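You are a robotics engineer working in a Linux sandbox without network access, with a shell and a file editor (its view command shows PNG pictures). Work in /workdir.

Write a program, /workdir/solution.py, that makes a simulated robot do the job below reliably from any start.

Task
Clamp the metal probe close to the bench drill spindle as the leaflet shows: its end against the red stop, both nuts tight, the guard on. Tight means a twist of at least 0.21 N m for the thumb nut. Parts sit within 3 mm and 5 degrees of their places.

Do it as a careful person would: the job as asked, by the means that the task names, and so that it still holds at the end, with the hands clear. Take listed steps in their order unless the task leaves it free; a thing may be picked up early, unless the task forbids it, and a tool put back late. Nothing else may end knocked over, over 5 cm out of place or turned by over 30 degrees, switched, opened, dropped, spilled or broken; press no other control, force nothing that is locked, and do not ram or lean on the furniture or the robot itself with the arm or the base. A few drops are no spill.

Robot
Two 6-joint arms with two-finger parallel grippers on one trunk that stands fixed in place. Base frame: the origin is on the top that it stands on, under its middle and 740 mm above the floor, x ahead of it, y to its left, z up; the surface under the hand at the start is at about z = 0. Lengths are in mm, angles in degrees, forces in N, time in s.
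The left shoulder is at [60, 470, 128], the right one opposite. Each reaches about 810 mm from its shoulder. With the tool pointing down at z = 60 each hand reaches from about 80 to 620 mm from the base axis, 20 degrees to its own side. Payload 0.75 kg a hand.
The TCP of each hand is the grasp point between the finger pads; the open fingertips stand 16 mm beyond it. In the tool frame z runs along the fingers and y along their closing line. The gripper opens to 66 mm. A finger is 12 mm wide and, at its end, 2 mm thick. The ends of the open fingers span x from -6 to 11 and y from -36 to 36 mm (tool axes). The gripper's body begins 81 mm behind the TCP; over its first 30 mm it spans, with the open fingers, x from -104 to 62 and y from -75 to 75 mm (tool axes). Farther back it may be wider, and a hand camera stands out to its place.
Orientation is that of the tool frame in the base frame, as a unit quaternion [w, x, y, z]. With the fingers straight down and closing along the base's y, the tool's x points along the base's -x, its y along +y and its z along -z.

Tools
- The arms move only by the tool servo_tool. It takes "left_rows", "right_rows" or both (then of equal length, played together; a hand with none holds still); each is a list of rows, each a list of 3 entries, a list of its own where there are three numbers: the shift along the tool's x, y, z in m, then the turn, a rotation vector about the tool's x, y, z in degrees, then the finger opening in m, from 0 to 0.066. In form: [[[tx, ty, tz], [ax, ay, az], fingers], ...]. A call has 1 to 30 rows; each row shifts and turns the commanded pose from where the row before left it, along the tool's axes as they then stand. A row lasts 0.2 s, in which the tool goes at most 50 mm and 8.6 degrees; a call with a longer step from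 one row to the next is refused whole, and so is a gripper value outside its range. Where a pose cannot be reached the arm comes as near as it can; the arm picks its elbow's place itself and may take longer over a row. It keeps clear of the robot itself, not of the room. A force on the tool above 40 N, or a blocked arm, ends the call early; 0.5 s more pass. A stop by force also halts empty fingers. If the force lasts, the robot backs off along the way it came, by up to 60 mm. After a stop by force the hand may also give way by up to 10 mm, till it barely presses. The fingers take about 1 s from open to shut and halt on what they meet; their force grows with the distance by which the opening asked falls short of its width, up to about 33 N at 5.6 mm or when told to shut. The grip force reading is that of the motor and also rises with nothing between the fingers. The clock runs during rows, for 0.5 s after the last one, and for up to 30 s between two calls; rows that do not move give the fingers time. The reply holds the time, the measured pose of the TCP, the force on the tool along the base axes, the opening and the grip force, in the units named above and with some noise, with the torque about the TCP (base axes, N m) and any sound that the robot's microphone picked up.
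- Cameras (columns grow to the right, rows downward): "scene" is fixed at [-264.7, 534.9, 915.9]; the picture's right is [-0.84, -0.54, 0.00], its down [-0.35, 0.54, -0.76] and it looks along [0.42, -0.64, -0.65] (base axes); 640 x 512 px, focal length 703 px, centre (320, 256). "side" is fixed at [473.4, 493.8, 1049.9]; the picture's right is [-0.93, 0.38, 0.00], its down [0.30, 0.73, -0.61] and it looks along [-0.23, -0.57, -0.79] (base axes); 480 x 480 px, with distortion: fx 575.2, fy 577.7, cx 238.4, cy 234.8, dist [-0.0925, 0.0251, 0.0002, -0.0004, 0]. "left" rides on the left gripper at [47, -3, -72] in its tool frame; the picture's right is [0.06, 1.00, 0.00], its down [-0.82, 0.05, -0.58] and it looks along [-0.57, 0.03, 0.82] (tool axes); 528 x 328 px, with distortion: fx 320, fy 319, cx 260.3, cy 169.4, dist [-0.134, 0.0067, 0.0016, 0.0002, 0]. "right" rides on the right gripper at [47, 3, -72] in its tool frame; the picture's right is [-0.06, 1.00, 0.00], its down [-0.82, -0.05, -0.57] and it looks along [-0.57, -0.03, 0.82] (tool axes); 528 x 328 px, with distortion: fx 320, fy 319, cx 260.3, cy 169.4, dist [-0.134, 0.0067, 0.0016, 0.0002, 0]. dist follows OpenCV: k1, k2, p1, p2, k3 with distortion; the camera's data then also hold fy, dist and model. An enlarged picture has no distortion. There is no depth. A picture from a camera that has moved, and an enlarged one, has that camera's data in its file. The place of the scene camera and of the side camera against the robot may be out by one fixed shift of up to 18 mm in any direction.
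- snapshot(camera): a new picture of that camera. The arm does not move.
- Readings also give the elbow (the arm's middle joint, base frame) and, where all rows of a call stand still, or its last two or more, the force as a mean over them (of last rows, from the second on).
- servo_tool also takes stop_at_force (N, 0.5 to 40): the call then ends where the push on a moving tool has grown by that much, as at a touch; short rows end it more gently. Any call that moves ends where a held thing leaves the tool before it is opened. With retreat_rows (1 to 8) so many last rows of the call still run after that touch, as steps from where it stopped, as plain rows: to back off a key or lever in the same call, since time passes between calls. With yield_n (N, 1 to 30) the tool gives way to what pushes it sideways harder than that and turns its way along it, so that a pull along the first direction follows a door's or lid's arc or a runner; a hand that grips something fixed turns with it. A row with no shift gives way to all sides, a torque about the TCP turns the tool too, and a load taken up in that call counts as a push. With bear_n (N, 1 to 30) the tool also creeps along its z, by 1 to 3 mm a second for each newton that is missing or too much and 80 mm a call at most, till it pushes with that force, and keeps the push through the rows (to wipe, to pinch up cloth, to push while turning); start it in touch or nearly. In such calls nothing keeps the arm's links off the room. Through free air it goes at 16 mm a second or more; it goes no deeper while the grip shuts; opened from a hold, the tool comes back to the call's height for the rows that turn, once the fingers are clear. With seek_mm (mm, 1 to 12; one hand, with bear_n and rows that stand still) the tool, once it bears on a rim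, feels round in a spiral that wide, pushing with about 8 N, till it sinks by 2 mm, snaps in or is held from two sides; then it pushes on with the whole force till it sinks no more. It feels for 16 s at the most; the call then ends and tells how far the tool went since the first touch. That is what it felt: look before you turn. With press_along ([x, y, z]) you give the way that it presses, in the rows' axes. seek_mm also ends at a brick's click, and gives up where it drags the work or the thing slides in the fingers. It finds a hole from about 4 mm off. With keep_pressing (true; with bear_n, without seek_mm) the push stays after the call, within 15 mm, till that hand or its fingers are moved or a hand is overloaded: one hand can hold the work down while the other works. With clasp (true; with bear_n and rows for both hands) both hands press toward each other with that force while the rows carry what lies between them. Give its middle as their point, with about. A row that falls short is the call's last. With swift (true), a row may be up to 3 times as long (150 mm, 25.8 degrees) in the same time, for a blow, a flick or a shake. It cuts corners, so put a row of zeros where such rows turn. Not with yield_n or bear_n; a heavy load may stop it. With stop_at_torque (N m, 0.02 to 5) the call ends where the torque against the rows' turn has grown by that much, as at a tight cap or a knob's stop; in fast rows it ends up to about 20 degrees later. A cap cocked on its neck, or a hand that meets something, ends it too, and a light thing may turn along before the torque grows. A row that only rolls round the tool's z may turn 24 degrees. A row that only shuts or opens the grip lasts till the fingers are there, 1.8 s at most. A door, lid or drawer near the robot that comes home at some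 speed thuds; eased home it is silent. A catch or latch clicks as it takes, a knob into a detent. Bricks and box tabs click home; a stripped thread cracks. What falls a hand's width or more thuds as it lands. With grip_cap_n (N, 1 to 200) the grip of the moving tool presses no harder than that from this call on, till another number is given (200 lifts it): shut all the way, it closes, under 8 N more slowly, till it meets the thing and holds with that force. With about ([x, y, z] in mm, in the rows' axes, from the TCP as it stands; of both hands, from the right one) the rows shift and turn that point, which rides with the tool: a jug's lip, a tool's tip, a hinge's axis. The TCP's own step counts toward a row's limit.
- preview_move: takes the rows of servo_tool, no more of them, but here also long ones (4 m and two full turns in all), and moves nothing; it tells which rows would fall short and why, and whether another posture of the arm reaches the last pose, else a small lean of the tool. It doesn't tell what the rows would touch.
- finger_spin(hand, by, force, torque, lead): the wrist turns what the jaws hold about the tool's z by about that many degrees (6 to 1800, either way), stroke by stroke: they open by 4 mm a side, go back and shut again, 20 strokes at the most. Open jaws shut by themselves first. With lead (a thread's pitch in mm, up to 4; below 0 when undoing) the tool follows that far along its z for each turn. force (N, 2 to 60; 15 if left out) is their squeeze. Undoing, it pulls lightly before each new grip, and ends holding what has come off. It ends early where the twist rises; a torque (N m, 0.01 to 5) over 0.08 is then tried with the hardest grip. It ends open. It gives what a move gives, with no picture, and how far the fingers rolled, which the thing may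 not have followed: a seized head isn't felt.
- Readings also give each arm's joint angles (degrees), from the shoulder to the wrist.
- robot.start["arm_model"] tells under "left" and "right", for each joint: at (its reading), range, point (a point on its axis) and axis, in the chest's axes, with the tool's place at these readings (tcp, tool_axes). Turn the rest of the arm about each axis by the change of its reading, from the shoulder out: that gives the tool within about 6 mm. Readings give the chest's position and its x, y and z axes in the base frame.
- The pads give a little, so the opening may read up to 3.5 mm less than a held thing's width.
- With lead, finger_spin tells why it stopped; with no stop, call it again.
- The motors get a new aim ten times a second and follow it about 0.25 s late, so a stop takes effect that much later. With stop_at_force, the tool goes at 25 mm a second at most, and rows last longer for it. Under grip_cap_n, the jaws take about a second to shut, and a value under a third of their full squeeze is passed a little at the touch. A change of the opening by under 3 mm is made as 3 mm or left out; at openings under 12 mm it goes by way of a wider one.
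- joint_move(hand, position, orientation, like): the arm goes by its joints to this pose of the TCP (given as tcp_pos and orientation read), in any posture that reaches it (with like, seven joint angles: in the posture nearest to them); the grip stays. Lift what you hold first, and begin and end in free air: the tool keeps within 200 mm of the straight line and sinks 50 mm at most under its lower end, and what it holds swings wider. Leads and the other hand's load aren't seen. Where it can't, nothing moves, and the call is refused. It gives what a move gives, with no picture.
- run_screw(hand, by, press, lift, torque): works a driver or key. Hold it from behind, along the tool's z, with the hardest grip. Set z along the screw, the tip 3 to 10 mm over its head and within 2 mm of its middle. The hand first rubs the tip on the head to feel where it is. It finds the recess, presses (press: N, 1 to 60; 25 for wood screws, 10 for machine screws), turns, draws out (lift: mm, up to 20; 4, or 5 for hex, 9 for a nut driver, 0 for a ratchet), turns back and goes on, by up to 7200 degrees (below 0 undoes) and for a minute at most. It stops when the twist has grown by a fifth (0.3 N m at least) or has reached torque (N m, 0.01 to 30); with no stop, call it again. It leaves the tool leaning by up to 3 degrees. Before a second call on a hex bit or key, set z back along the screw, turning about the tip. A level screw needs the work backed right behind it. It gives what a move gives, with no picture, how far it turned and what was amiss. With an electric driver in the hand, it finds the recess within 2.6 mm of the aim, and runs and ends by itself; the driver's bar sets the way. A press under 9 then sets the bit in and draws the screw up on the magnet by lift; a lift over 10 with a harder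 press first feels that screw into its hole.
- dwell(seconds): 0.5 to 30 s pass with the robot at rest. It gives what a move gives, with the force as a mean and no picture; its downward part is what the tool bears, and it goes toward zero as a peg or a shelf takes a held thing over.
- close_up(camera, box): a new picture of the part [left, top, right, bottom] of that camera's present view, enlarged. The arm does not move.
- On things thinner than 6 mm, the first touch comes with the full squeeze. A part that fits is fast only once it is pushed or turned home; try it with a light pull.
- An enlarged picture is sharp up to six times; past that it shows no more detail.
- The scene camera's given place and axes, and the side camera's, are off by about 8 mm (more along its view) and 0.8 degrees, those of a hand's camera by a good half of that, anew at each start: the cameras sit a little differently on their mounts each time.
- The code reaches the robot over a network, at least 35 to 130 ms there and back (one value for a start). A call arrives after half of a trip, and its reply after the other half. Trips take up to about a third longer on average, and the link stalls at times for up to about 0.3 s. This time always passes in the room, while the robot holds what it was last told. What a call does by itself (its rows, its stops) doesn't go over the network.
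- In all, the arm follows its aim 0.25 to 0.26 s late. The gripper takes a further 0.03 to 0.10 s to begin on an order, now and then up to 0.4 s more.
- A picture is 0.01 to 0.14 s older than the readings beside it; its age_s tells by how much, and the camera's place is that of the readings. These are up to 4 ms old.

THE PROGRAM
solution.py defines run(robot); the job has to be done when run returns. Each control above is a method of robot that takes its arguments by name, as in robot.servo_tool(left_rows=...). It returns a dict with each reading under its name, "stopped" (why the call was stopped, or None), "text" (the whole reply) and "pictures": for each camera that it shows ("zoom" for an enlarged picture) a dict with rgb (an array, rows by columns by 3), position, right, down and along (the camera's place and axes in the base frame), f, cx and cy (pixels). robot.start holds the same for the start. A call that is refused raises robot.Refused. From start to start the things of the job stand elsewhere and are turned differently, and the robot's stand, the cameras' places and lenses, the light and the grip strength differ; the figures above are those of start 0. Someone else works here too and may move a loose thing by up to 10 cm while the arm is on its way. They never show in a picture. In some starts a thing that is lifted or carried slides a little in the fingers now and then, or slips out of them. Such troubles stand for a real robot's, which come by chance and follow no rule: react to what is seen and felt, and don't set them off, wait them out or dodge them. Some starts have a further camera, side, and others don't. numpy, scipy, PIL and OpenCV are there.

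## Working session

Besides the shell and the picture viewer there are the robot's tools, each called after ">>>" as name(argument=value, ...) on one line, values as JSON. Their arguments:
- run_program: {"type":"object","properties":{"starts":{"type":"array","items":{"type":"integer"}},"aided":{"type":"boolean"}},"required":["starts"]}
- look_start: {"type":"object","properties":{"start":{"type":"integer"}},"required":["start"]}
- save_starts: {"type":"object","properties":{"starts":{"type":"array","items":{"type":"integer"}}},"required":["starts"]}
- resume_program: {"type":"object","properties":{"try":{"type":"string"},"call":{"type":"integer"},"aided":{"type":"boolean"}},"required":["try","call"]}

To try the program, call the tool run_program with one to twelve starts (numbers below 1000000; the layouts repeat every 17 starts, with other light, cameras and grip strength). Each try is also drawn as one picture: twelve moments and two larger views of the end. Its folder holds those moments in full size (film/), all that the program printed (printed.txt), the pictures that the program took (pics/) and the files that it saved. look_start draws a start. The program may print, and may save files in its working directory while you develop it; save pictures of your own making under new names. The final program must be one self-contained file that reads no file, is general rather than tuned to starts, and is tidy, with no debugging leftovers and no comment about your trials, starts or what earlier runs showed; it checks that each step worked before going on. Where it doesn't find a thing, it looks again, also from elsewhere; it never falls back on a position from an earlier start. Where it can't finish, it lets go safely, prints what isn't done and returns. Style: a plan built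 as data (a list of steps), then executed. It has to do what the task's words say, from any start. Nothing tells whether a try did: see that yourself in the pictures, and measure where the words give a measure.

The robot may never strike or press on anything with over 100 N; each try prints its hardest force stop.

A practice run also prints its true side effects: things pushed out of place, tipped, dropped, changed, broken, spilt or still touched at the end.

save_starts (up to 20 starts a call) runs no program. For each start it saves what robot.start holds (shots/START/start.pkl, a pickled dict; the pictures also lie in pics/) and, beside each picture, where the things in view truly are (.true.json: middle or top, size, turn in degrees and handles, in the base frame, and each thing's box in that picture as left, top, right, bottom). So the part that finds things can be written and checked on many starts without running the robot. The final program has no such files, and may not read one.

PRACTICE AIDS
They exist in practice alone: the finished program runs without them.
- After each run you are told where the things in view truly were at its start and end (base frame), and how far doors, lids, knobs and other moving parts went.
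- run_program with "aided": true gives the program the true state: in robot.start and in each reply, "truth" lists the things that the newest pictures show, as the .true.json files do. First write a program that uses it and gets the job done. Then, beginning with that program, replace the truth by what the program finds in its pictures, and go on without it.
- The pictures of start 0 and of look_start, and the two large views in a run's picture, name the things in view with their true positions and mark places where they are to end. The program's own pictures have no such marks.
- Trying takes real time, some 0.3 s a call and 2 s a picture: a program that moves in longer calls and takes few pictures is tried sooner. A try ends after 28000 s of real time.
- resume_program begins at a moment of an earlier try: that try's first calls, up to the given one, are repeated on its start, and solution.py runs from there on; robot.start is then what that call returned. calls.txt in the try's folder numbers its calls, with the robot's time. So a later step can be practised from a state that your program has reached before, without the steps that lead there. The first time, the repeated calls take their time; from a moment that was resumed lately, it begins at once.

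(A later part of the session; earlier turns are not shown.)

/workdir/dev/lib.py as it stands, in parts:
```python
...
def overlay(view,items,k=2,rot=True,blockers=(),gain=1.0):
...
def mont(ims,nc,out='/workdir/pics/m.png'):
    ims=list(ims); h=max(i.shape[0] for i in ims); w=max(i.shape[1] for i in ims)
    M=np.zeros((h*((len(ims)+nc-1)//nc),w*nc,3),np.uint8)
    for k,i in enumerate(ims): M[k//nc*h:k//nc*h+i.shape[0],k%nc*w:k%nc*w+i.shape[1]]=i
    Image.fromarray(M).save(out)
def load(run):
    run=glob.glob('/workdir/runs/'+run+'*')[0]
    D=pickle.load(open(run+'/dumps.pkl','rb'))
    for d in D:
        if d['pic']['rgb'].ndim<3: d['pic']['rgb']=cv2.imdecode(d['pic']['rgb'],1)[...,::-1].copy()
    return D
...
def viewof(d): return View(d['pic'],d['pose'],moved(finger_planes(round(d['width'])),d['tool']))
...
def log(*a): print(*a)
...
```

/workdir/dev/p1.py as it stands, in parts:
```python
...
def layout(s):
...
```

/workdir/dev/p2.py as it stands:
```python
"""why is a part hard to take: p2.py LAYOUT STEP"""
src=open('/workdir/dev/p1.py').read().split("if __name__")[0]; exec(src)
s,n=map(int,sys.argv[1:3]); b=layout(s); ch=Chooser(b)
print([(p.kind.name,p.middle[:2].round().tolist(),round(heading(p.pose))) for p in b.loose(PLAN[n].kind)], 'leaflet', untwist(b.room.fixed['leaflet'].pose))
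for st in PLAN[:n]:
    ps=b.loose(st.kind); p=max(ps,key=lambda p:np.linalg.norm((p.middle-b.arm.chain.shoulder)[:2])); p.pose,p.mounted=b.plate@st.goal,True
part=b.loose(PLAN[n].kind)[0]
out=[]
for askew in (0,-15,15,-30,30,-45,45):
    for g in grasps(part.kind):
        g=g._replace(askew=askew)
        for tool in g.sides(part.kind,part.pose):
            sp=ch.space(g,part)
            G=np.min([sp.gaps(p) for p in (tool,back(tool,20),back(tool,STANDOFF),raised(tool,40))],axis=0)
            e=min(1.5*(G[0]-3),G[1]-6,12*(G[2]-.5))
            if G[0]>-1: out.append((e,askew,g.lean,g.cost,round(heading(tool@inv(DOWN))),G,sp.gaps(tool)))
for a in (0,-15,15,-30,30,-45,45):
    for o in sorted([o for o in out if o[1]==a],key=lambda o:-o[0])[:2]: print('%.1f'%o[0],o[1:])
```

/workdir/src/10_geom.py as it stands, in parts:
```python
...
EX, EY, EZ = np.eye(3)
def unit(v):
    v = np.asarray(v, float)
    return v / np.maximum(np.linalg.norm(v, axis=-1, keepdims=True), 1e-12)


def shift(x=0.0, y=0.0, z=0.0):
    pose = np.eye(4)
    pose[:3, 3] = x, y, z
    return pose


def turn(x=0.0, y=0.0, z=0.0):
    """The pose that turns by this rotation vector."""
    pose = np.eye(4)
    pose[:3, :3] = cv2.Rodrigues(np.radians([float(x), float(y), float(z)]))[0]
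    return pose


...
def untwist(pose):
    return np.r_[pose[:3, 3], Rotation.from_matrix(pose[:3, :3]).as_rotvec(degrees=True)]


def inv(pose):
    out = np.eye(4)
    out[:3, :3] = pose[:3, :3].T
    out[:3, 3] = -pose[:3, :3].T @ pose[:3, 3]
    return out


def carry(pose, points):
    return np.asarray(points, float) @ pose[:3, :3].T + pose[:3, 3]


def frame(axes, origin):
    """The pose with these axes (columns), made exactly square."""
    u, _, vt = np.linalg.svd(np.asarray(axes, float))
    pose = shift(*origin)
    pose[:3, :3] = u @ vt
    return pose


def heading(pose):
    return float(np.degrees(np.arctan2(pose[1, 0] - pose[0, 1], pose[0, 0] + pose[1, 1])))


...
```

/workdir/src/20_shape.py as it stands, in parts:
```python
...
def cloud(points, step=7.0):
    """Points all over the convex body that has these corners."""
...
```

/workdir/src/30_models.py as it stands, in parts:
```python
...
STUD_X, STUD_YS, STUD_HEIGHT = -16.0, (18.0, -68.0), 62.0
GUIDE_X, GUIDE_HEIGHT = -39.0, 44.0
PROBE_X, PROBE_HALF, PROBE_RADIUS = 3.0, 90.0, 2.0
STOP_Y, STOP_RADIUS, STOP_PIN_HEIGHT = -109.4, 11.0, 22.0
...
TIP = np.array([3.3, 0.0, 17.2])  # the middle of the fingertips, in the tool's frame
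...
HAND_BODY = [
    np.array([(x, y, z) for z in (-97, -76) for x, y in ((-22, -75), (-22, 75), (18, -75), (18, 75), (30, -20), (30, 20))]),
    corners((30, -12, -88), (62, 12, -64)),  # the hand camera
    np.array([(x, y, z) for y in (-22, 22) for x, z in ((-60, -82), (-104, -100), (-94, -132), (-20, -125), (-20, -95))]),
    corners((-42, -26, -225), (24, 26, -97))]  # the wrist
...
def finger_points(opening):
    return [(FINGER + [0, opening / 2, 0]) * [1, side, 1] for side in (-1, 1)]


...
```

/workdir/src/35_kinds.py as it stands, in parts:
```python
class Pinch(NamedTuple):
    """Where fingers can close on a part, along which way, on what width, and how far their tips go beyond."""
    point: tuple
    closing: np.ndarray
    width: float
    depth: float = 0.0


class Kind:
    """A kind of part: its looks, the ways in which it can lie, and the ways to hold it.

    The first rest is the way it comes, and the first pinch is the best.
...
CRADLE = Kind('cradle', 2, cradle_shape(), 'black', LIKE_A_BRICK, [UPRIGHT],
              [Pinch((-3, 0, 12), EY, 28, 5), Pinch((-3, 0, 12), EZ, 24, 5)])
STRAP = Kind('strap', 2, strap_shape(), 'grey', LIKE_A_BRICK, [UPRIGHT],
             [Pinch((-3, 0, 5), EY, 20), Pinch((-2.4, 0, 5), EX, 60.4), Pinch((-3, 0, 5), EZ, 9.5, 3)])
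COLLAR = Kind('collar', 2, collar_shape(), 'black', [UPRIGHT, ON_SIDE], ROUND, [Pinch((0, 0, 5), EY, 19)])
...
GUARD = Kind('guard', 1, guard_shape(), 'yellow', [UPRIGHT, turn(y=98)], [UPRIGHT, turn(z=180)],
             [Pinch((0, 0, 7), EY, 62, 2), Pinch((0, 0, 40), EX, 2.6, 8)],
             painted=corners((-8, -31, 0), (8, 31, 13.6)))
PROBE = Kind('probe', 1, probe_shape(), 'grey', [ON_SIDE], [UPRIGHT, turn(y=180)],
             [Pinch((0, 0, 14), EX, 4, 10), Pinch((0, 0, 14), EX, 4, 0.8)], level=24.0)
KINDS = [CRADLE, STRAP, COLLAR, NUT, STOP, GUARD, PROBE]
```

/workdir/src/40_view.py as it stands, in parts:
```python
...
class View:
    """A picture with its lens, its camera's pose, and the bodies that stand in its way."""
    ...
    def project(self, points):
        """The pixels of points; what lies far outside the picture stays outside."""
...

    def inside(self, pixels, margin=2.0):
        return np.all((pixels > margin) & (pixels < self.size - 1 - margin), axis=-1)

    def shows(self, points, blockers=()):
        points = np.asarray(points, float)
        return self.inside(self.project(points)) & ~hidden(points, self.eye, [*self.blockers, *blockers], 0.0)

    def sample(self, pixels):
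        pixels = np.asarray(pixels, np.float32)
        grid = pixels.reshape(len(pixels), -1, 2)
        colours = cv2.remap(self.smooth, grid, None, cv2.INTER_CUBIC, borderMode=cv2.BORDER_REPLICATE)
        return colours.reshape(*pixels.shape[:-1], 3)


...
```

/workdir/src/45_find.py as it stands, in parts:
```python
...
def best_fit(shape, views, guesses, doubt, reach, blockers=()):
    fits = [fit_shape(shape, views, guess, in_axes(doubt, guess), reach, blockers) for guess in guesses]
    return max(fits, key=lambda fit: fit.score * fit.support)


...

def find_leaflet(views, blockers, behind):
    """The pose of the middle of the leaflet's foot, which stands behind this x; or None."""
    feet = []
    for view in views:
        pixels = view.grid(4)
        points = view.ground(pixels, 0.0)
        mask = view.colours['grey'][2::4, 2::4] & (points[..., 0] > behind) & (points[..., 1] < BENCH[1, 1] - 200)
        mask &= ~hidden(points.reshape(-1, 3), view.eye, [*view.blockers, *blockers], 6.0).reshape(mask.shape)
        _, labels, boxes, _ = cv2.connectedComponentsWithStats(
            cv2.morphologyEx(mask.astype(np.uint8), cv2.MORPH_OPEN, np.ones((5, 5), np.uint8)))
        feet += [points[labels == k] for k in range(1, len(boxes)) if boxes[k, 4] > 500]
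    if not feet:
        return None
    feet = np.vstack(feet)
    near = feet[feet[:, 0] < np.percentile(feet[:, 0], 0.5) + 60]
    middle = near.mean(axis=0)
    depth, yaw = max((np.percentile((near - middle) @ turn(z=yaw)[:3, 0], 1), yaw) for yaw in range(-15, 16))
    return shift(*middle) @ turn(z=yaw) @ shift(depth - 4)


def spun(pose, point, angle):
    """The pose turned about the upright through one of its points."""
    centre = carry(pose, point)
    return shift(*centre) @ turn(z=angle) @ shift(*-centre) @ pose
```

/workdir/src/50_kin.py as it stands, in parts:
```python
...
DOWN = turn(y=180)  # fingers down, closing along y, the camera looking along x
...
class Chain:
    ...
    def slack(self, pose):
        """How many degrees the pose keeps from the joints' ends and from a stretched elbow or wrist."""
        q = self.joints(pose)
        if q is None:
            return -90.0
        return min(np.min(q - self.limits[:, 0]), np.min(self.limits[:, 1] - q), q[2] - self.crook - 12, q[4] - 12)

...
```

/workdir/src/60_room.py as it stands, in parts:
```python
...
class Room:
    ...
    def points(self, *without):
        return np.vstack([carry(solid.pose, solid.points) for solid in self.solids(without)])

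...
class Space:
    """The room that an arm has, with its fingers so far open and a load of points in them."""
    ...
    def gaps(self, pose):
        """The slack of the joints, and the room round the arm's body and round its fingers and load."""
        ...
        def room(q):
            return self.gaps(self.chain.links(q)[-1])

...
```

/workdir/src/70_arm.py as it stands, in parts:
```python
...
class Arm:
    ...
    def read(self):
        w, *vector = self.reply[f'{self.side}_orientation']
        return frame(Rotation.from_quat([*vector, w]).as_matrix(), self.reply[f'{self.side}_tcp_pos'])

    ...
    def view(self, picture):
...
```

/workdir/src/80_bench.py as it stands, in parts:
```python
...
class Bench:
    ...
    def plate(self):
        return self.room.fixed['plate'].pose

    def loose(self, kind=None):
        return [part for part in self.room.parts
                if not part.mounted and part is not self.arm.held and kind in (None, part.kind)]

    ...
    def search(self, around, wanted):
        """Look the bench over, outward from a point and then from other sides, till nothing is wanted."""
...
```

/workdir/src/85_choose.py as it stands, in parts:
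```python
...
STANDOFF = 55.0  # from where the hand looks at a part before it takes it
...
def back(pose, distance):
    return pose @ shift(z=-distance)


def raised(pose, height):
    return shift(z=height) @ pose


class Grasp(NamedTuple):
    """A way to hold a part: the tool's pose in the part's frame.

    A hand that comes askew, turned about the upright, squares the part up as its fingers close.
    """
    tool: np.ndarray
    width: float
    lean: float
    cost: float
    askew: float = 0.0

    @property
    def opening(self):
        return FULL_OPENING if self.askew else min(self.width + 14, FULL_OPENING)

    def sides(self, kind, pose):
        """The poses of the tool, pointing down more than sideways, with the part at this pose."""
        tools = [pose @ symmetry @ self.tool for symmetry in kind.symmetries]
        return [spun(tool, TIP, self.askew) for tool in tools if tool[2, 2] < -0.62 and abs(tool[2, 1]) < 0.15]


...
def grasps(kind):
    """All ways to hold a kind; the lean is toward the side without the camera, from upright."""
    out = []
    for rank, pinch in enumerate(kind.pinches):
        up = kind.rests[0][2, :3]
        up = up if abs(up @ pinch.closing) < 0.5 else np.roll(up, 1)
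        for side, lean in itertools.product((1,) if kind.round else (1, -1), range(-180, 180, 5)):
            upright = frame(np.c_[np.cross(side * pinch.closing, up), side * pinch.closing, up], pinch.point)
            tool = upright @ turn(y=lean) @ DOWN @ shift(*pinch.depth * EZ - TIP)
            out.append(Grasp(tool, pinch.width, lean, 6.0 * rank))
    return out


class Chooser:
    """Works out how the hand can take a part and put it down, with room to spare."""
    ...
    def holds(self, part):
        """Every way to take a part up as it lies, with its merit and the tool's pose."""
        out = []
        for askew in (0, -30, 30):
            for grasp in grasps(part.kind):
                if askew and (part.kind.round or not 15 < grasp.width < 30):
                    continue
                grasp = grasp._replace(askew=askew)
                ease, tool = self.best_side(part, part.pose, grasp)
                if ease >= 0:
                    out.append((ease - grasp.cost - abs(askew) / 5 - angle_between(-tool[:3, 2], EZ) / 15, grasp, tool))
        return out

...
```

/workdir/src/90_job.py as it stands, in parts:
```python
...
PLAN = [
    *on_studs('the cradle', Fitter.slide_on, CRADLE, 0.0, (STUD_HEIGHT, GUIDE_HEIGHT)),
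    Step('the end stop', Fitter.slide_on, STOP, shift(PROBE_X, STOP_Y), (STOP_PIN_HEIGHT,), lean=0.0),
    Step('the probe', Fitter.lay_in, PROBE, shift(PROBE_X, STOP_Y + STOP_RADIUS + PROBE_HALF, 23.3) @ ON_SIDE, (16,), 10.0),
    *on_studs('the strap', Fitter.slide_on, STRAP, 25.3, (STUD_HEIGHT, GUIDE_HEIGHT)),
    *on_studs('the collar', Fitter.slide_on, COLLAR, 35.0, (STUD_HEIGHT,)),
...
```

```bash
cd /workdir && cat > dev/o1.py <<'EOF'
exec(open('/workdir/dev/lib.py').read())
import re
from scipy.optimize import differential_evolution
P=pickle.load(open('/workdir/runs/012_start1/prev.pkl','rb'))
H=[120,80,60,40,30,20,10,0]; S=[]
for pose,g,rep in P:
    t=rep['text']; m=re.search(r'short: row ([\d, ]+) \(row \d+: ([^;]*)',t)
    if not m: S.append((pose,0)); continue
    rows=[int(x) for x in m.group(1).split(',')]
    if 'body' not in m.group(2) or rows[0]<7: continue
    k=rows[0]-6; S.append((raised(pose,H[k]),1)); S.append((raised(pose,H[k-1]),0))
    if H[k]: S.append((pose,1))
y=np.array([s[1] for s in S]); print(len(S),y.sum())
groups=[np.vstack([cloud(p,8) for p in finger_points(34)])]+[cloud(p,8) for p in HAND_BODY]
RZ=[]
for g in groups:
    w=np.array([carry(s[0],g) for s in S])-[60,-470,0]; RZ.append((np.hypot(w[...,0],w[...,1]).astype(np.float32),w[...,2].astype(np.float32)))
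def dist(x):
    out=[]
    for (r,z),m in zip(RZ,[x[6],0,x[7],x[8],x[9]]):
        d=np.min([np.minimum(np.maximum(r-R,z-h),0)+np.hypot(np.maximum(r-R,0),np.maximum(z-h,0)) for R,h in (x[0:2],x[2:4],x[4:6])],axis=0)
        out.append(d.min(axis=1)-m)
    return np.array(out)
def loss(x):
    d=dist(x).min(axis=0); return np.sum(np.minimum(np.logaddexp(0,(2*y-1)*d/1.5),5))
o=differential_evolution(loss,[(95,140),(5,60),(80,135),(50,130),(40,110),(110,220)]+[(-25,25)]*4,maxiter=45,popsize=7,seed=1,polish=False)
D=dist(o.x); d=D.min(axis=0); print(o.x,o.fun)
print('fails with gap>0',sorted(zip(d[(y==1)&(d>-1)].round(1).tolist(),D.argmin(0)[(y==1)&(d>-1)].tolist())))
print('oks with gap<0',sorted(zip(d[(y==0)&(d<1)].round(1).tolist(),D.argmin(0)[(y==0)&(d<1)].tolist())))
print(np.bincount(D.argmin(0)[y==1]))
EOF
timeout 500 python3 dev/o1.py
```

```text
440 180
[106.43   5.1  119.73  78.01  45.08 110.32   3.74 -10.11   7.13  10.33] 123.7009592205092
fails with gap>0 [(-1.0, 0), (-0.7, 1), (-0.6, 0), (-0.6, 0), (-0.6, 0), (-0.4, 0), (-0.2, 0), (0.2, 0), (0.3, 0), (0.5, 3), (0.8, 0), (0.8, 0), (0.9, 0), (0.9, 0), (0.9, 0), (1.1, 0), (1.5, 0), (1.5, 0), (1.6, 0), (1.6, 3), (2.8, 0), (3.1, 0), (3.1, 0), (3.3, 0), (4.2, 0), (4.3, 0), (4.6, 0), (5.9, 0), (9.2, 0)]
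oks with gap<0 [(-13.2, 0), (-11.8, 0), (-9.7, 0), (-9.5, 1), (-9.2, 0), (-8.0, 0), (-6.4, 0), (-4.7, 1), (-4.5, 0), (-4.3, 0), (-3.1, 0), (-3.1, 2), (-3.0, 0), (-2.8, 0), (-2.6, 0), (-1.9, 0), (-1.5, 0), (-1.3, 0), (-1.1, 0), (-1.0, 0), (-0.9, 0), (-0.2, 0), (0.1, 0), (0.1, 0), (0.4, 0), (0.5, 0), (0.5, 0), (0.5, 0), (0.6, 1), (0.8, 1), (0.9, 0), (0.9, 0), (0.9, 3), (1.0, 0)]
[142  15   5  17   1]
```

```bash
cd /workdir && python3 - <<'EOF'
import re
p='src/35_kinds.py'; s=open(p).read()
s=s.replace('''    """Where fingers can close on a part, along which way, on what width, and how far their tips go beyond."""
    point: tuple
    closing: np.ndarray
    width: float
    depth: float = 0.0
''','''    """Where fingers can close on a part, along which way, on what width, and how far their tips go beyond.

    Fingers that come askew, turned about the upright by up to play, square the part up as they close.
    """
    point: tuple
    closing: np.ndarray
    width: float
    depth: float = 0.0
    play: float = 0.0
''')
s=s.replace("[Pinch((-3, 0, 12), EY, 28, 5), Pinch((-3, 0, 12), EZ, 24, 5)]","[Pinch((-3, 0, 12), EY, 28, 5, 30), Pinch((-3, 0, 12), EZ, 24, 5, 30)]")
s=s.replace("[Pinch((-3, 0, 5), EY, 20), Pinch((-2.4, 0, 5), EX, 60.4), Pinch((-3, 0, 5), EZ, 9.5, 3)]","[Pinch((-3, 0, 5), EY, 20, 0, 36), Pinch((-2.4, 0, 5), EX, 60.4), Pinch((-3, 0, 5), EZ, 9.5, 3, 30)]")
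s=s.replace("[Pinch((0, 0, 7), EY, 62, 2), Pinch((0, 0, 40), EX, 2.6, 8)]","[Pinch((0, 0, 7), EY, 62, 2), Pinch((0, 0, 40), EX, 2.6, 8, 45), Pinch((0, 0, 52), EX, 2.6, 6, 45)]")
open(p,'w').write(s)
p='dev/p2.py'; s=open(p).read()
s=s.replace("        g=g._replace(askew=askew)\n","        if abs(askew)>g.play: continue\n        g=g._replace(askew=askew)\n")
open(p,'w').write(s)
p='src/85_choose.py'; s=open(p).read()
s=s.replace('''    """A way to hold a part: the tool's pose in the part's frame.

    A hand that comes askew, turned about the upright, squares the part up as its fingers close.
    """''','''    """A way to hold a part: the tool's pose in the part's frame, and how far askew the hand may and does come."""''')
s=s.replace("    cost: float\n    askew","    cost: float\n    play: float\n    askew")
s=s.replace("6.0 * rank))","6.0 * rank, pinch.play))")
s=s.replace('''        for askew in (0, -30, 30):
            for grasp in grasps(part.kind):
                if askew and (part.kind.round or not 15 < grasp.width < 30):
                    continue
                grasp = grasp._replace(askew=askew)
''','''        for square in grasps(part.kind):
            for askew in {share * square.play for share in (0, -0.5, 0.5, -1, 1)}:
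                grasp = square._replace(askew=askew)
''')
open(p,'w').write(s)
EOF
for a in "0 10" "4 10" "11 10"; do echo "== $a"; python3 dev/p2.py $a | awk 'NR%2==1' | cut -c1-120; done
```

```text
== 0 10
[('guard', [438.0, 17.0], 40)] leaflet [ 476.07 -312.      0.      0.      0.      0.31]
-24.1 (0, -15, 0.0, 40, array([ 19.08, -18.11,   3.77]), array([ 19.08, -17.89,   3.77]))
-11.1 (-15, -45, 12.0, 115, array([18.84, -3.24, -0.42]), array([18.84, -2.87, -0.42]))
-15.5 (-30, 50, 6.0, -80, array([26.53, -9.5 ,  2.85]), array([26.53, -5.6 ,  2.85]))
-20.4 (30, 35, 6.0, 160, array([ 3.15, -9.94, -1.2 ]), array([10.44, -7.52,  3.51]))
-22.2 (-45, 45, 12.0, -95, array([ 26.08, -16.16,   4.59]), array([ 26.08, -16.16,  24.42]))
0.5 (45, -50, 6.0, -5, array([22.08,  6.53, 18.53]), array([22.08,  6.53, 18.53]))
== 4 10
[('guard', [445.0, -9.0], 11)] leaflet [ 466.35 -312.      0.      0.      0.     -1.42]
-12.2 (0, 40, 0.0, -169, array([29.81, -6.22,  2.25]), array([29.81,  2.58,  2.25]))
-24.5 (-15, -20, 12.0, 86, array([ 26.3 , -18.52,  13.98]), array([ 26.3 , -18.52,  13.98]))
-10.1 (15, -35, 12.0, 116, array([20.18, -4.12, -0.1 ]), array([20.18, -4.12, -0.1 ]))
-22.8 (-30, -15, 12.0, 71, array([ 23.2 , -16.84,  16.51]), array([ 24.73, -16.84,  16.51]))
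-21.9 (-45, -15, 12.0, 56, array([ 25.22, -15.88,  19.38]), array([ 25.69, -15.88,  19.38]))
== 11 10
[('guard', [354.0, -5.0], 15)] leaflet [ 465. -312.    0.    0.    0.   -1.]
4.5 (0, 0, 12.0, 105, array([18.82, 10.51, 46.  ]), array([24.96, 10.51, 46.  ]))
4.0 (-15, 0, 12.0, 90, array([18.45,  9.96, 46.  ]), array([24.8 ,  9.96, 46.  ]))
10.1 (15, 5, 12.0, 120, array([11.15, 16.1 , 38.18]), array([22.5 , 16.1 , 38.18]))
3.3 (-30, 0, 12.0, 75, array([18.2 ,  9.31, 46.  ]), array([24.7 ,  9.31, 46.  ]))
12.4 (30, 5, 12.0, 135, array([16.37, 18.43, 24.27]), array([24.14, 18.43, 27.27]))
2.6 (-45, 0, 12.0, 60, array([18.1 ,  8.61, 34.71]), array([24.65,  8.61, 42.29]))
24.1 (45, 40, 6.0, 150, array([19.81, 30.07, 30.66]), array([19.93, 30.07, 30.66]))
```

```bash
cd /workdir && cat > dev/p4.py <<'EOF'
src=open('/workdir/dev/p1.py').read().split("if __name__")[0]; exec(src)
for s in (0,4):
    n=10; b=layout(s); ch=Chooser(b)
    for st in PLAN[:n]:
        p=b.loose(st.kind)[0]; p.pose,p.mounted=b.plate@st.goal,True
    part=b.loose(GUARD)[0]; sp=Space(b.arm.chain,b.room.points(part),0,66)
    print('layout',s)
    for roll in (0,-15,15,-25,25,-35,35):
        row=[]
        for askew in (-60,-45,-22,0,22,45,60):
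            best=(-99,)
            for g in grasps(GUARD):
                if g.cost<6 or g.lean%10: continue
                for tool in g.sides(GUARD,part.pose)[:1]:
                    c=carry(tool,TIP); t=spun(shift(*c)@turn(*part.pose[:3,1]*roll)@shift(*-c)@tool,TIP,askew)
                    if b.arm.chain.slack(t)<3: continue
                    G=np.min([sp.gaps(p) for p in (t,back(t,STANDOFF),raised(t,40))],axis=0)
                    best=max(best,(round(min(1.5*(G[0]-3),G[1]-6,12*(G[2]-.5))),g.lean,int(g.cost)))
            row.append('%14s'%(best,))
        print('roll %3d'%roll,*row)
    # where does the end pinch bind
    for g in grasps(GUARD):
        if g.cost==0 and abs(g.lean)>=30:
            for t in g.sides(GUARD,part.pose)[:1]:
                if b.arm.chain.slack(t)>0 and sp.gaps(t)[1]>-12: print('  end',g.lean,round(heading(t@inv(DOWN))),sp.gaps(t),sp.gaps(back(t,STANDOFF)),sp.gaps(raised(t,40)))
EOF
python3 dev/p4.py
```

```text
layout 0
roll   0  (-22, 10, 12)  (-22, 50, 12)  (-8, -50, 12)         (-99,)         (-99,)     (1, 50, 6)    (3, 30, 12)
roll -15  (-7, -10, 12)    (-16, 0, 6)   (-12, 0, 12)   (-1, -20, 6)   (4, -30, 12)     (7, 50, 6)  (-15, 50, 12)
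roll  15 (-23, -40, 12)  (-16, 50, 12)  (-89, 40, 12)         (-99,)         (-99,)  (-14, 50, 12)    (5, 50, 12)
roll -25   (5, -10, 12)   (0, -10, 12)    (-3, 0, 12)   (8, -30, 12)    (8, 30, 12)   (-3, 50, 12)  (-16, 50, 12)
roll  25   (-16, 40, 6) (-14, -50, 12)         (-99,)         (-99,)         (-99,)   (-15, 50, 6)     (3, 50, 6)
roll -35  (11, -20, 12)   (9, -10, 12)    (3, -20, 6)   (14, 20, 12)    (10, 40, 6)    (-1, 50, 6)  (-19, 50, 12)
roll  35  (-10, 40, 12)         (-99,)         (-99,)         (-99,)         (-99,)         (-99,)     (3, 50, 6)
layout 4
roll   0  (-20, 10, 12) (-22, -10, 12)   (-23, 40, 6)  (-15, 40, 12)  (-17, 30, 12)         (-99,)   (6, -40, 12)
roll -15  (-8, -10, 12)  (-14, -10, 6)   (-16, 0, 12)  (-14, -10, 6)   (-5, 20, 12)  (11, -40, 12)    (3, 50, 12)
roll  15 (-27, -10, 12)  (-27, 20, 12)  (-17, 30, 12)  (-96, 30, 12)         (-99,)         (-99,)   (-13, 50, 6)
roll -25   (7, -20, 12)   (1, -20, 12)    (-1, 0, 12)   (-6, -20, 6)    (5, 20, 12)    (11, 40, 6)    (0, 50, 12)
roll  25 (-23, -10, 12) (-16, -30, 12) (-43, -50, 12)         (-99,)         (-99,)         (-99,)         (-99,)
roll -35  (13, -30, 12)  (10, -20, 12)   (3, -10, 12)    (-2, 0, 12)    (9, 20, 12)   (17, 50, 12)    (-4, 50, 6)
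roll  35  (-7, -20, 12) (-14, -30, 12)         (-99,)         (-99,)         (-99,)         (-99,)         (-99,)
  end -50 11 [28.54  6.34  1.88] [ 32.06 -10.33   7.28] [30.81  2.46 18.34]
  end -45 11 [28.74  6.34  2.05] [32.3  -7.12  7.28] [31.87  2.94 18.34]
  end -40 11 [29.64  0.04  2.25] [34.06 -6.88  7.28] [33.24  2.39 18.34]
  end -35 11 [28.86 -7.03  2.49] [36.54 -6.49 11.53] [32.16  1.97 18.34]
  end 30 -169 [ 28.09 -10.99   2.77] [35.45 -6.73 12.17] [31.19  1.55 18.34]
  end 35 -169 [29.19 -4.57  2.49] [36.66 -6.49  7.26] [32.59  1.17 18.34]
  end 40 -169 [29.81  2.58  2.25] [33.64 -6.22  6.77] [33.51  2.1  18.34]
  end 45 -169 [28.46  6.34  2.05] [ 32.04 -10.09   7.28] [31.49  3.51 18.34]
  end 50 -169 [28.44 -1.15  1.88] [ 31.97 -10.33   7.28] [30.61  6.34 18.34]
```

```bash
cd /workdir && python3 - <<'EOF'
def sub(p,*pairs):
    s=open(p).read()
    for a,b in pairs:
        assert s.count(a)==1,(p,a,s.count(a))
        s=s.replace(a,b)
    open(p,'w').write(s)
sub('src/30_models.py',("PROBE_RADIUS = 3.0, 90.0, 2.0","PROBE_RADIUS = 3.0, 90.0, 1.75"),
    ("GUIDE_X, GUIDE_HEIGHT","THREAD_HEIGHT, PITCH = 52.0, 1.25  # above its thread a stud is plain\nGUIDE_X, GUIDE_HEIGHT"))
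sub('src/35_kinds.py',("[Pinch((0, 0, 14), EX, 4, 10), Pinch((0, 0, 14), EX, 4, 0.8)], level=24.0)","[Pinch((0, 0, 14), EX, 3.5, 9), Pinch((0, 0, 14), EX, 3.5, 0.8)], level=24.5)"),
    ('''    Fingers that come askew, turned about the upright by up to play, square the part up as they close.
''','''    Fingers that come askew, swivelled about the upright or rolled sideways so far, square the part up as they close.
'''),("    play: float = 0.0\n","    swivel: float = 0.0\n    roll: float = 0.0\n"),
    ("[Pinch((0, 0, 7), EY, 62, 2), Pinch((0, 0, 40), EX, 2.6, 8, 45), Pinch((0, 0, 52), EX, 2.6, 6, 45)]","[Pinch((0, 0, 7), EY, 62, 2), Pinch((0, 0, 40), EX, 2.6, 8, 44), Pinch((0, 0, 48), EX, 2.6, 6, 44, 34)]"))
sub('src/40_view.py',('''    def inside(self, pixels''','''    def coolness(self):
        """The view with warm colours dark and all greys bright: so bare metal shows on wood, however it shines."""
        r, _, b = np.log(self.rgb + 4).transpose(2, 0, 1)
        grey = np.clip(130 * (1.3 - r + b), 0, 255)
        return View({**self.picture, 'rgb': np.dstack([grey] * 3)}, self.pose, self.blockers)

    def inside(self, pixels'''))
sub('src/45_find.py',('''def find_leaflet(''','''def probe_slide(view, pose):
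    """How far along its axis the probe lies from this pose, told by the end that points away; or None."""
    side = np.sign(pose[:3, 2] @ -view.pose[:3, 1] * np.sign(view.pose[:3, 1] @ EZ * -1))
    steps = np.arange(-30, 30, 0.2)
    ridge = carry(pose, side * (PROBE_HALF + steps)[:, None] * EZ) + PROBE_RADIUS * EZ
    band = ridge[:, None] + np.arange(-2, 2.1, 0.5)[:, None] * unit(np.cross(EZ, pose[:3, 2]))
    cool = view.coolness().sample(view.project(band))[..., 0].max(axis=1)
    fall = ndimage.convolve1d(cool, np.repeat([-1 / 15, 0, 1 / 15], [15, 1, 15])) * view.shows(ridge)
    ends = np.flatnonzero((fall > 35) & (fall == ndimage.maximum_filter1d(fall, 31)))
    return side * steps[ends[0]] if len(ends) else None


def fit_probe(views, guesses, doubt, blockers=()):
    fit = max((best_fit(PROBE.shape, some, guesses, doubt, 3.0, blockers)
               for some in (views, [view.coolness() for view in views])), key=lambda fit: fit.score)
    slides = [slide for slide in (probe_slide(view, fit.pose) for view in views) if slide is not None]
    fit.pose = fit.pose @ shift(z=np.mean(slides or [0.0]))
    return fit


def find_leaflet('''))
EOF
cat > dev/r1.py <<'EOF'
exec(open('/workdir/dev/lib.py').read())
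for run in ('013_start3','013_start12','013_start13'):
    D=load(run)
    for i,d in enumerate(D):
        P=[p for p in d['parts'] if p[0]=='probe']
        if not P: continue
        _,pose,m,h=P[0]; v=viewof(d)
        if np.linalg.norm(pose[:3,3]-v.eye)>200 or not v.shows(carry(pose,[(0,0,90),(0,0,-90)])).any(): continue
        if not m and not h and pose[2,3]<30: pose=shift(z=26.25-pose[2,3])@pose
        ends=carry(pose,[(0,0,90),(0,0,-90)])
        out=[]
        for doubt in ([4,4,.1,.1,.1,4],):
            f=fit_probe([v],[pose],doubt); out.append((untwist(inv(pose)@f.pose),round(f.score,2)))
        print(run,i,'held' if h else 'mounted' if m else 'loose',d['width'],pose[:3,3],'slide',probe_slide(v,pose),out,'vis',v.shows(ends),np.sign(pose[:3,2]@v.pose[:3,1]),v.pose[2,1].round(2))
EOF
python3 dev/r1.py
```

```text
013_start3 38 loose 41.8 [ 204.04 -186.29   26.25] slide None [(array([-0.71, -0.  , -1.16,  0.  , -0.4 ,  0.  ]), np.float64(0.63))] vis [ True False] -1.0 0.09
013_start3 56 loose 65.9 [ 204.04 -186.29   26.25] slide -2.2000000000000988 [(array([-0.52, -0.  , -2.19,  0.  , -0.1 ,  0.  ]), np.float64(0.6))] vis [ True False] 1.0 0.43
013_start3 57 loose 65.9 [ 204.04 -186.29   26.25] slide -2.2000000000000988 [(array([-0.66, -0.  , -2.27,  0.  ,  0.01, -0.  ]), np.float64(0.73))] vis [ True False] 1.0 0.42
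013_start3 58 loose 65.9 [ 204.04 -182.62   26.25] slide -5.800000000000086 [(array([-0.33,  0.  , -5.82,  0.  ,  0.13,  0.  ]), np.float64(0.7))] vis [ True False] 1.0 0.43
013_start3 59 loose 65.9 [ 204.04 -182.62   26.25] slide -5.400000000000087 [(array([ 0.08,  0.  , -5.39,  0.  ,  0.29,  0.  ]), np.float64(0.74))] vis [ True False] 1.0 0.43
013_start3 60 loose 18.0 [ 204.   -185.85   26.25] slide -3.4000000000000945 [(array([-0.81,  0.02, -3.48,  0.  ,  0.07,  0.  ]), np.float64(0.63))] vis [ True False] 1.0 0.43
013_start3 61 loose 18.0 [ 204.   -185.85   26.25] slide -3.600000000000094 [(array([-0.78,  0.02, -3.57,  0.  ,  0.11,  0.  ]), np.float64(0.65))] vis [ True False] 1.0 0.43
013_start3 62 held 2.5 [ 337.59 -223.54   81.22] slide 0.9999999999998899 [(array([-1.19,  0.01,  1.01, -0.  , -0.02,  0.  ]), np.float64(0.8))] vis [ True False] 1.0 0.42
013_start3 63 held 2.5 [ 337.59 -223.54   81.22] slide 0.5999999999998913 [(array([-0.09, -0.  ,  0.6 , -0.01, -1.01,  0.  ]), np.float64(0.51))] vis [ True False] 1.0 0.42
013_start3 64 held 2.5 [ 338.69 -223.32   58.99] slide 0.5999999999998913 [(array([-0.14,  0.01,  0.55, -0.  ,  0.07, -0.  ]), np.float64(0.81))] vis [ True False] 1.0 0.43
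013_start3 65 held 2.5 [ 338.69 -223.32   58.99] slide 0.399999999999892 [(array([-0.12,  0.01,  0.52, -0.  ,  0.06, -0.  ]), np.float64(0.77))] vis [ True False] 1.0 0.43
013_start3 66 held 2.5 [ 339.7  -223.65   37.6 ] slide -1.0658141036401503e-13 [(array([-0.18,  0.  ,  0.  , -0.  ,  0.27, -0.  ]), np.float64(0.81))] vis [ True False] 1.0 0.42
013_start3 67 held 2.5 [ 339.7  -223.65   37.6 ] slide -1.0658141036401503e-13 [(array([-0.16,  0.  , -0.08, -0.  ,  0.27, -0.  ]), np.float64(0.77))] vis [ True False] 1.0 0.42
013_start3 68 loose 65.9 [ 339.42 -227.36   36.23] slide -0.6000000000001044 [(array([-0.5 , -0.  , -0.57, -0.  ,  0.02, -0.  ]), np.float64(0.74))] vis [ True False] 1.0 0.43
013_start3 69 loose 65.9 [ 339.42 -227.36   36.23] slide -0.40000000000010516 [(array([-0.57, -0.01, -0.44, -0.  ,  0.07, -0.  ]), np.float64(0.75))] vis [ True False] 1.0 0.43
013_start3 74 mounted 61.2 [ 338.99 -224.77   39.3 ] slide None [(array([ 1.16, -0.  ,  1.32, -0.  ,  1.74, -0.  ]), np.float64(0.39))] vis [False  True] -1.0 -0.08
013_start3 75 mounted 61.2 [ 338.99 -224.77   39.3 ] slide None [(array([ 0.52, -0.  ,  1.35, -0.  ,  0.58, -0.  ]), np.float64(0.5))] vis [False  True] -1.0 -0.08
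013_start3 77 mounted 61.2 [ 338.99 -224.77   39.3 ] slide None [(array([ 0.67,  0.  ,  1.58, -0.  , -0.12,  0.  ]), np.float64(0.66))] vis [False  True] -1.0 -0.09
013_start12 34 loose 66.0 [ 176.77 -275.39   26.25] slide None [(array([-0.43,  0.  ,  0.62,  0.  , -0.04,  0.  ]), np.float64(0.72))] vis [ True False] -1.0 0.07
013_start12 46 loose 66.0 [ 176.77 -275.39   26.25] slide 0.1999999999998927 [(array([ 0.49, -0.  ,  0.12, -0.  , -0.05,  0.  ]), np.float64(0.77))] vis [ True False] 1.0 0.42
013_start12 47 loose 66.0 [ 176.77 -275.39   26.25] slide 0.5999999999998913 [(array([ 0.48,  0.  ,  0.67, -0.  , -0.22,  0.  ]), np.float64(0.82))] vis [ True False] 1.0 0.42
013_start12 48 loose 18.4 [ 177.07 -275.3    26.25] slide -1.0658141036401503e-13 [(array([ 0.46,  0.  , -0.1 , -0.  , -0.36, -0.  ]), np.float64(0.75))] vis [ True False] 1.0 0.42
013_start12 49 loose 18.4 [ 177.07 -275.3    26.25] slide -0.20000000000010587 [(array([ 0.48,  0.  , -0.08, -0.  , -0.31, -0.  ]), np.float64(0.76))] vis [ True False] 1.0 0.42
013_start12 50 held 2.8 [ 338.31 -223.34   80.07] slide 0.1999999999998927 [(array([ 1.11,  0.  ,  0.21,  0.  , -0.07,  0.  ]), np.float64(0.83))] vis [ True False] 1.0 0.41
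013_start12 51 held 2.8 [ 338.31 -223.34   80.07] slide -1.0658141036401503e-13 [(array([ 1.14,  0.01, -0.04, -0.  , -0.04,  0.  ]), np.float64(0.82))] vis [ True False] 1.0 0.41
013_start12 52 held 2.8 [ 339.47 -224.89   59.64] slide 0.1999999999998927 [(array([ 0.41, -0.  ,  0.14, -0.  , -0.25, -0.  ]), np.float64(0.84))] vis [ True False] 1.0 0.42
013_start12 53 held 2.8 [ 339.47 -224.89   59.64] slide 0.1999999999998927 [(array([ 0.42,  0.  ,  0.18, -0.  , -0.2 , -0.  ]), np.float64(0.84))] vis [ True False] 1.0 0.42
013_start12 54 held 2.8 [ 339.08 -224.19   39.89] slide 0.1999999999998927 [(array([ 0.34, -0.  ,  0.35,  0.  , -0.41,  0.  ]), np.float64(0.81))] vis [ True False] 1.0 0.41
013_start12 55 held 2.8 [ 339.08 -224.19   39.89] slide -1.0658141036401503e-13 [(array([ 0.35, -0.  , -0.02, -0.  , -0.37,  0.  ]), np.float64(0.8))] vis [ True False] 1.0 0.41
013_start12 56 loose 66.0 [ 338.76 -225.64   39.69] slide 0.399999999999892 [(array([ 0.44, -0.  ,  0.42,  0.  , -0.4 ,  0.  ]), np.float64(0.8))] vis [ True False] 1.0 0.42
013_start12 57 loose 66.0 [ 338.76 -225.64   39.69] slide 0.1999999999998927 [(array([ 0.35, -0.  ,  0.18,  0.  , -0.28,  0.  ]), np.float64(0.82))] vis [ True False] 1.0 0.42
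013_start13 51 loose 65.5 [ 149.26 -225.58   26.25] slide -1.000000000000103 [(array([-0.83, -0.  , -0.97,  0.  ,  0.25, -0.  ]), np.float64(0.6))] vis [ True False] 1.0 0.42
013_start13 52 loose 65.5 [ 149.26 -225.58   26.25] slide -0.8000000000001037 [(array([-1.17, -0.  , -0.73, -0.  , -0.02,  0.  ]), np.float64(0.76))] vis [ True False] 1.0 0.42
013_start13 53 loose 65.5 [ 149.44 -224.49   26.25] slide -2.2000000000000988 [(array([-1.13,  0.01, -2.09,  0.  , -0.15, -0.  ]), np.float64(0.68))] vis [ True False] 1.0 0.42
013_start13 54 loose 65.5 [ 149.44 -224.49   26.25] slide -1.600000000000101 [(array([-1.49,  0.01, -1.44, -0.  , -0.23, -0.  ]), np.float64(0.75))] vis [ True False] 1.0 0.42
013_start13 55 loose 18.1 [ 149.07 -226.25   26.25] slide -0.40000000000010516 [(array([-1.32,  0.  , -0.33, -0.  , -0.12, -0.  ]), np.float64(0.67))] vis [ True False] 1.0 0.43
013_start13 56 loose 18.1 [ 149.07 -226.25   26.25] slide -0.6000000000001044 [(array([-1.27,  0.  , -0.63,  0.  , -0.13, -0.  ]), np.float64(0.67))] vis [ True False] 1.0 0.43
013_start13 57 loose 65.7 [ 149.07 -226.25   26.25] slide -0.40000000000010516 [(array([-1.06,  0.  , -0.34,  0.  , -0.13, -0.  ]), np.float64(0.64))] vis [ True False] 1.0 0.42
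013_start13 58 loose 65.7 [ 149.07 -226.25   26.25] slide -1.0658141036401503e-13 [(array([-1.2 ,  0.  , -0.03, -0.  , -0.21, -0.  ]), np.float64(0.77))] vis [ True False] 1.0 0.42
013_start13 59 loose 18.4 [ 150.65 -221.14   26.25] slide -5.400000000000087 [(array([-1.03,  0.02, -5.53,  0.  , -0.04, -0.  ]), np.float64(0.68))] vis [ True False] 1.0 0.42
013_start13 60 loose 18.4 [ 150.65 -221.14   26.25] slide -5.600000000000087 [(array([-0.94,  0.02, -5.48,  0.  , -0.08, -0.  ]), np.float64(0.69))] vis [ True False] 1.0 0.42
013_start13 61 held 2.7 [ 329.56 -213.28   82.65] slide 6.799999999999869 [(array([-0.05, -0.02,  6.81, -0.  ,  1.87, -0.02]), np.float64(0.59))] vis [ True False] 1.0 0.41
013_start13 62 held 2.7 [ 329.56 -213.28   82.65] slide 6.599999999999866 [(array([-0.  , -0.01,  6.79,  0.  ,  1.83, -0.02]), np.float64(0.59))] vis [ True False] 1.0 0.41
013_start13 63 held 1.1 [ 332.3  -216.85   59.52] slide -7.200000000000081 [(array([-0.44,  0.01, -4.11,  0.  , -1.08, -0.  ]), np.float64(0.53))] vis [ True False] 1.0 0.42
013_start13 64 held 1.1 [ 332.3  -216.85   59.52] slide -5.800000000000086 [(array([ 0.61,  0.  , -4.2 ,  0.  , -1.01, -0.  ]), np.float64(0.51))] vis [ True False] 1.0 0.42
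013_start13 65 held 0.9 [ 331.82 -216.35   59.24] slide -3.000000000000096 [(array([-0.42, -0.  , -2.76,  0.  ,  0.04, -0.  ]), np.float64(0.53))] vis [ True False] 1.0 0.42
013_start13 66 held 0.9 [ 331.82 -216.35   59.24] slide -3.200000000000095 [(array([-0.39, -0.  , -2.76,  0.01, -0.01,  0.  ]), np.float64(0.55))] vis [ True False] 1.0 0.42
013_start13 67 held 0.9 [ 332.08 -217.25   59.09] slide -2.6000000000000973 [(array([-0.49,  0.01, -2.43,  0.01,  0.14,  0.  ]), np.float64(0.54))] vis [ True False] 1.0 0.42
013_start13 68 held 0.9 [ 332.08 -217.25   59.09] slide -2.8000000000000966 [(array([-0.34,  0.  , -2.62,  0.  ,  0.02,  0.  ]), np.float64(0.52))] vis [ True False] 1.0 0.42
013_start13 69 held 0.9 [ 333.62 -215.72   37.73] slide -13.00000000000006 [(array([-0.39,  0.  , 14.11,  0.  ,  0.01, -0.  ]), np.float64(0.54))] vis [ True False] 1.0 0.42
013_start13 70 held 0.9 [ 333.62 -215.72   37.73] slide 14.399999999999842 [(array([-0.39,  0.  , 14.45,  0.  ,  0.02, -0.  ]), np.float64(0.55))] vis [ True False] 1.0 0.42
013_start13 71 loose 65.5 [ 333.02 -219.5    37.  ] slide 21.199999999999818 [(array([-0.55, -0.  , 21.15, -0.  , -0.13, -0.  ]), np.float64(0.76))] vis [ True False] 1.0 0.42
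013_start13 72 loose 65.5 [ 333.02 -219.5    37.  ] slide 21.199999999999818 [(array([-0.54, -0.  , 21.21, -0.  , -0.13, -0.  ]), np.float64(0.77))] vis [ True False] 1.0 0.42
013_start13 83 mounted 60.0 [ 332.24 -218.4    39.3 ] slide None [(array([-0.3 , -0.  ,  3.92, -0.  ,  0.68,  0.  ]), np.float64(0.38))] vis [False  True] 1.0 0.01
013_start13 87 mounted 65.9 [ 332.24 -218.4    39.3 ] slide None [(array([ 0.13, -0.  ,  1.99, -0.  , -0.16,  0.  ]), np.float64(0.61))] vis [ True False] 1.0 0.02
```

```bash
cd /workdir && grep -A52 '===== the probe' runs/013_start13/printed.txt | cut -c1-150 | tail -42 | grep -v plate; python3 - <<'EOF'
exec(open('/workdir/dev/lib.py').read())
D=load('013_start13'); ims=[]
for i in (59,61,63,65,69,71):
    v=viewof(D[i]); im=overlay(v,[],k=1.5)[:,246:546].copy(); cv2.putText(im,'#%d'%i,(5,18),0,0.6,(255,255,0),2); ims.append(im)
mont(ims,6)
EOF
```

```text
      #57       #58   ranged [ 150.65 -221.14   15.84] 0.2134560176615139 0.53
  settle 0 [ 1.82 -0.07  0.63] 0.15 [ 0.15 -0.41  0.11  0.97 -0.11 -0.37]
  settle 1 [-0.68  0.5   1.15] 0.34 [ 0.35 -0.36  0.15  1.03 -0.11 -0.23]
      #59       #60   measure [ 151.79 -221.88   15.84   18.19  117.57  118.  ] 0.46 1.4
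  at grasp [ 0.1   0.49 -0.96  0.01  0.06 -0.21] [ 155.54 -208.47   16.07]
  gripped 2.5 31.9 [-0.03  0.31 -0.47  0.18 -0.05  0.38]
      #61       #62   held [-0.07  0.26 -1.47  0.01  1.93 -0.01] 0.69 width 2.7
  settle 0 [0.43 2.55 2.11] 0.55 [ 0.21 -0.24  0.19  0.68 -0.18  0.43]
  settle 1 [ 0.1   1.35 -0.08] 0.22 [ 0.12 -0.23  0.45  0.46 -0.3   0.14]
  settle 2 [ 0.08 -0.26  0.22] 0.11 [ 0.   -0.39  0.64  0.46 -0.41 -0.1 ]
      #63       #64   held [ 0.92  0.19 -1.07 -0.   -0.88  0.01] 0.49 width 1.1
  settle 0 [ 0.79 -0.55  0.17] 0.26 [ 0.   -0.39  0.64  0.46 -0.41 -0.1 ]
  settle 1 [-0.4   0.24 -0.06] 0.26 [ 0.14 -0.38  0.65  0.38 -0.4  -0.09]
      #65       #66   held [-0.04  0.18 -1.04 -0.   -0.06 -0.01] 0.51 width 0.9
  settle 0 [-1.4   0.79  0.26] 0.1 [ 0.14 -0.38  0.65  0.38 -0.4  -0.09]
  settle 1 [-0.14 -0.66 -0.21] 0.34 [ 0.   -0.28  0.54  0.31 -0.35 -0.16]
      #67       #68   held [ 0.03  0.28 -1.62  0.   -0.05 -0.02] 0.52 width 0.9
  down [-1.04  1.33  1.7  -0.5   0.02 -0.24] [2.2, 1.0, 4.7]
      #69       #70   held [-0.01  0.19 -1.07  0.    0.06 -0.01] 0.56 width 0.9
  slid [-5.94  0.87  1.7  -0.06 -0.14  0.04] [6.9, 5.6, -1.7]
      #71       #72   result [ 0.02 -0.01  1.9   0.01  0.08  0.  ] 0.6

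===== state 4 call 177 clock 287.8 real 558 cpu 42
===== the strap by the drill
detour [ 229.56 -498.5     3.92] 20 0.0 0 [ 262.08 -458.8     0.      0.      0.     30.  ]
      #73       #74   measure [ 231.19 -498.46    1.02   -2.2     0.92  -12.95] 0.77 2.1
  settle 0 [-0.75  1.77 -0.19] 0.38 [-0.16 -0.26  0.53 -0.1  -0.27 -0.12]
  settle 1 [ 0.1   0.93 -0.09] 0.21 [-0.27 -0.07  0.31 -0.33 -0.14  0.03]
      #75       #76   measure [ 231.02 -498.29    1.89   -1.5     1.8   -12.97] 0.75 0.9
  at grasp [-0.63  0.91 -0.52 -0.1  -0.09 -0.14] [ 229.26 -496.77    7.18]
  gripped 19.4 31.6 [-0.44  0.84 -0.22 -0.22  0.03 -0.04]
      #77       #78   held [ 0.16  1.23  0.28  1.13 -0.2  -0.15] 0.72 width 19.4
direct [ 260.7  -460.04    6.64] 35 6.0
      #79       #80   measure [ 262.33 -459.32    1.98   -1.61    1.54   30.  ] 0.77 0.5
  settle 0 [0.5  1.32 0.08] 0.25 [-0.28 -0.09  0.37 -0.37 -0.27 -0.01]
  settle 1 [0.66 0.3  0.17] 0.36 [-0.36 -0.09  0.33 -0.59 -0.23 -0.  ]
```

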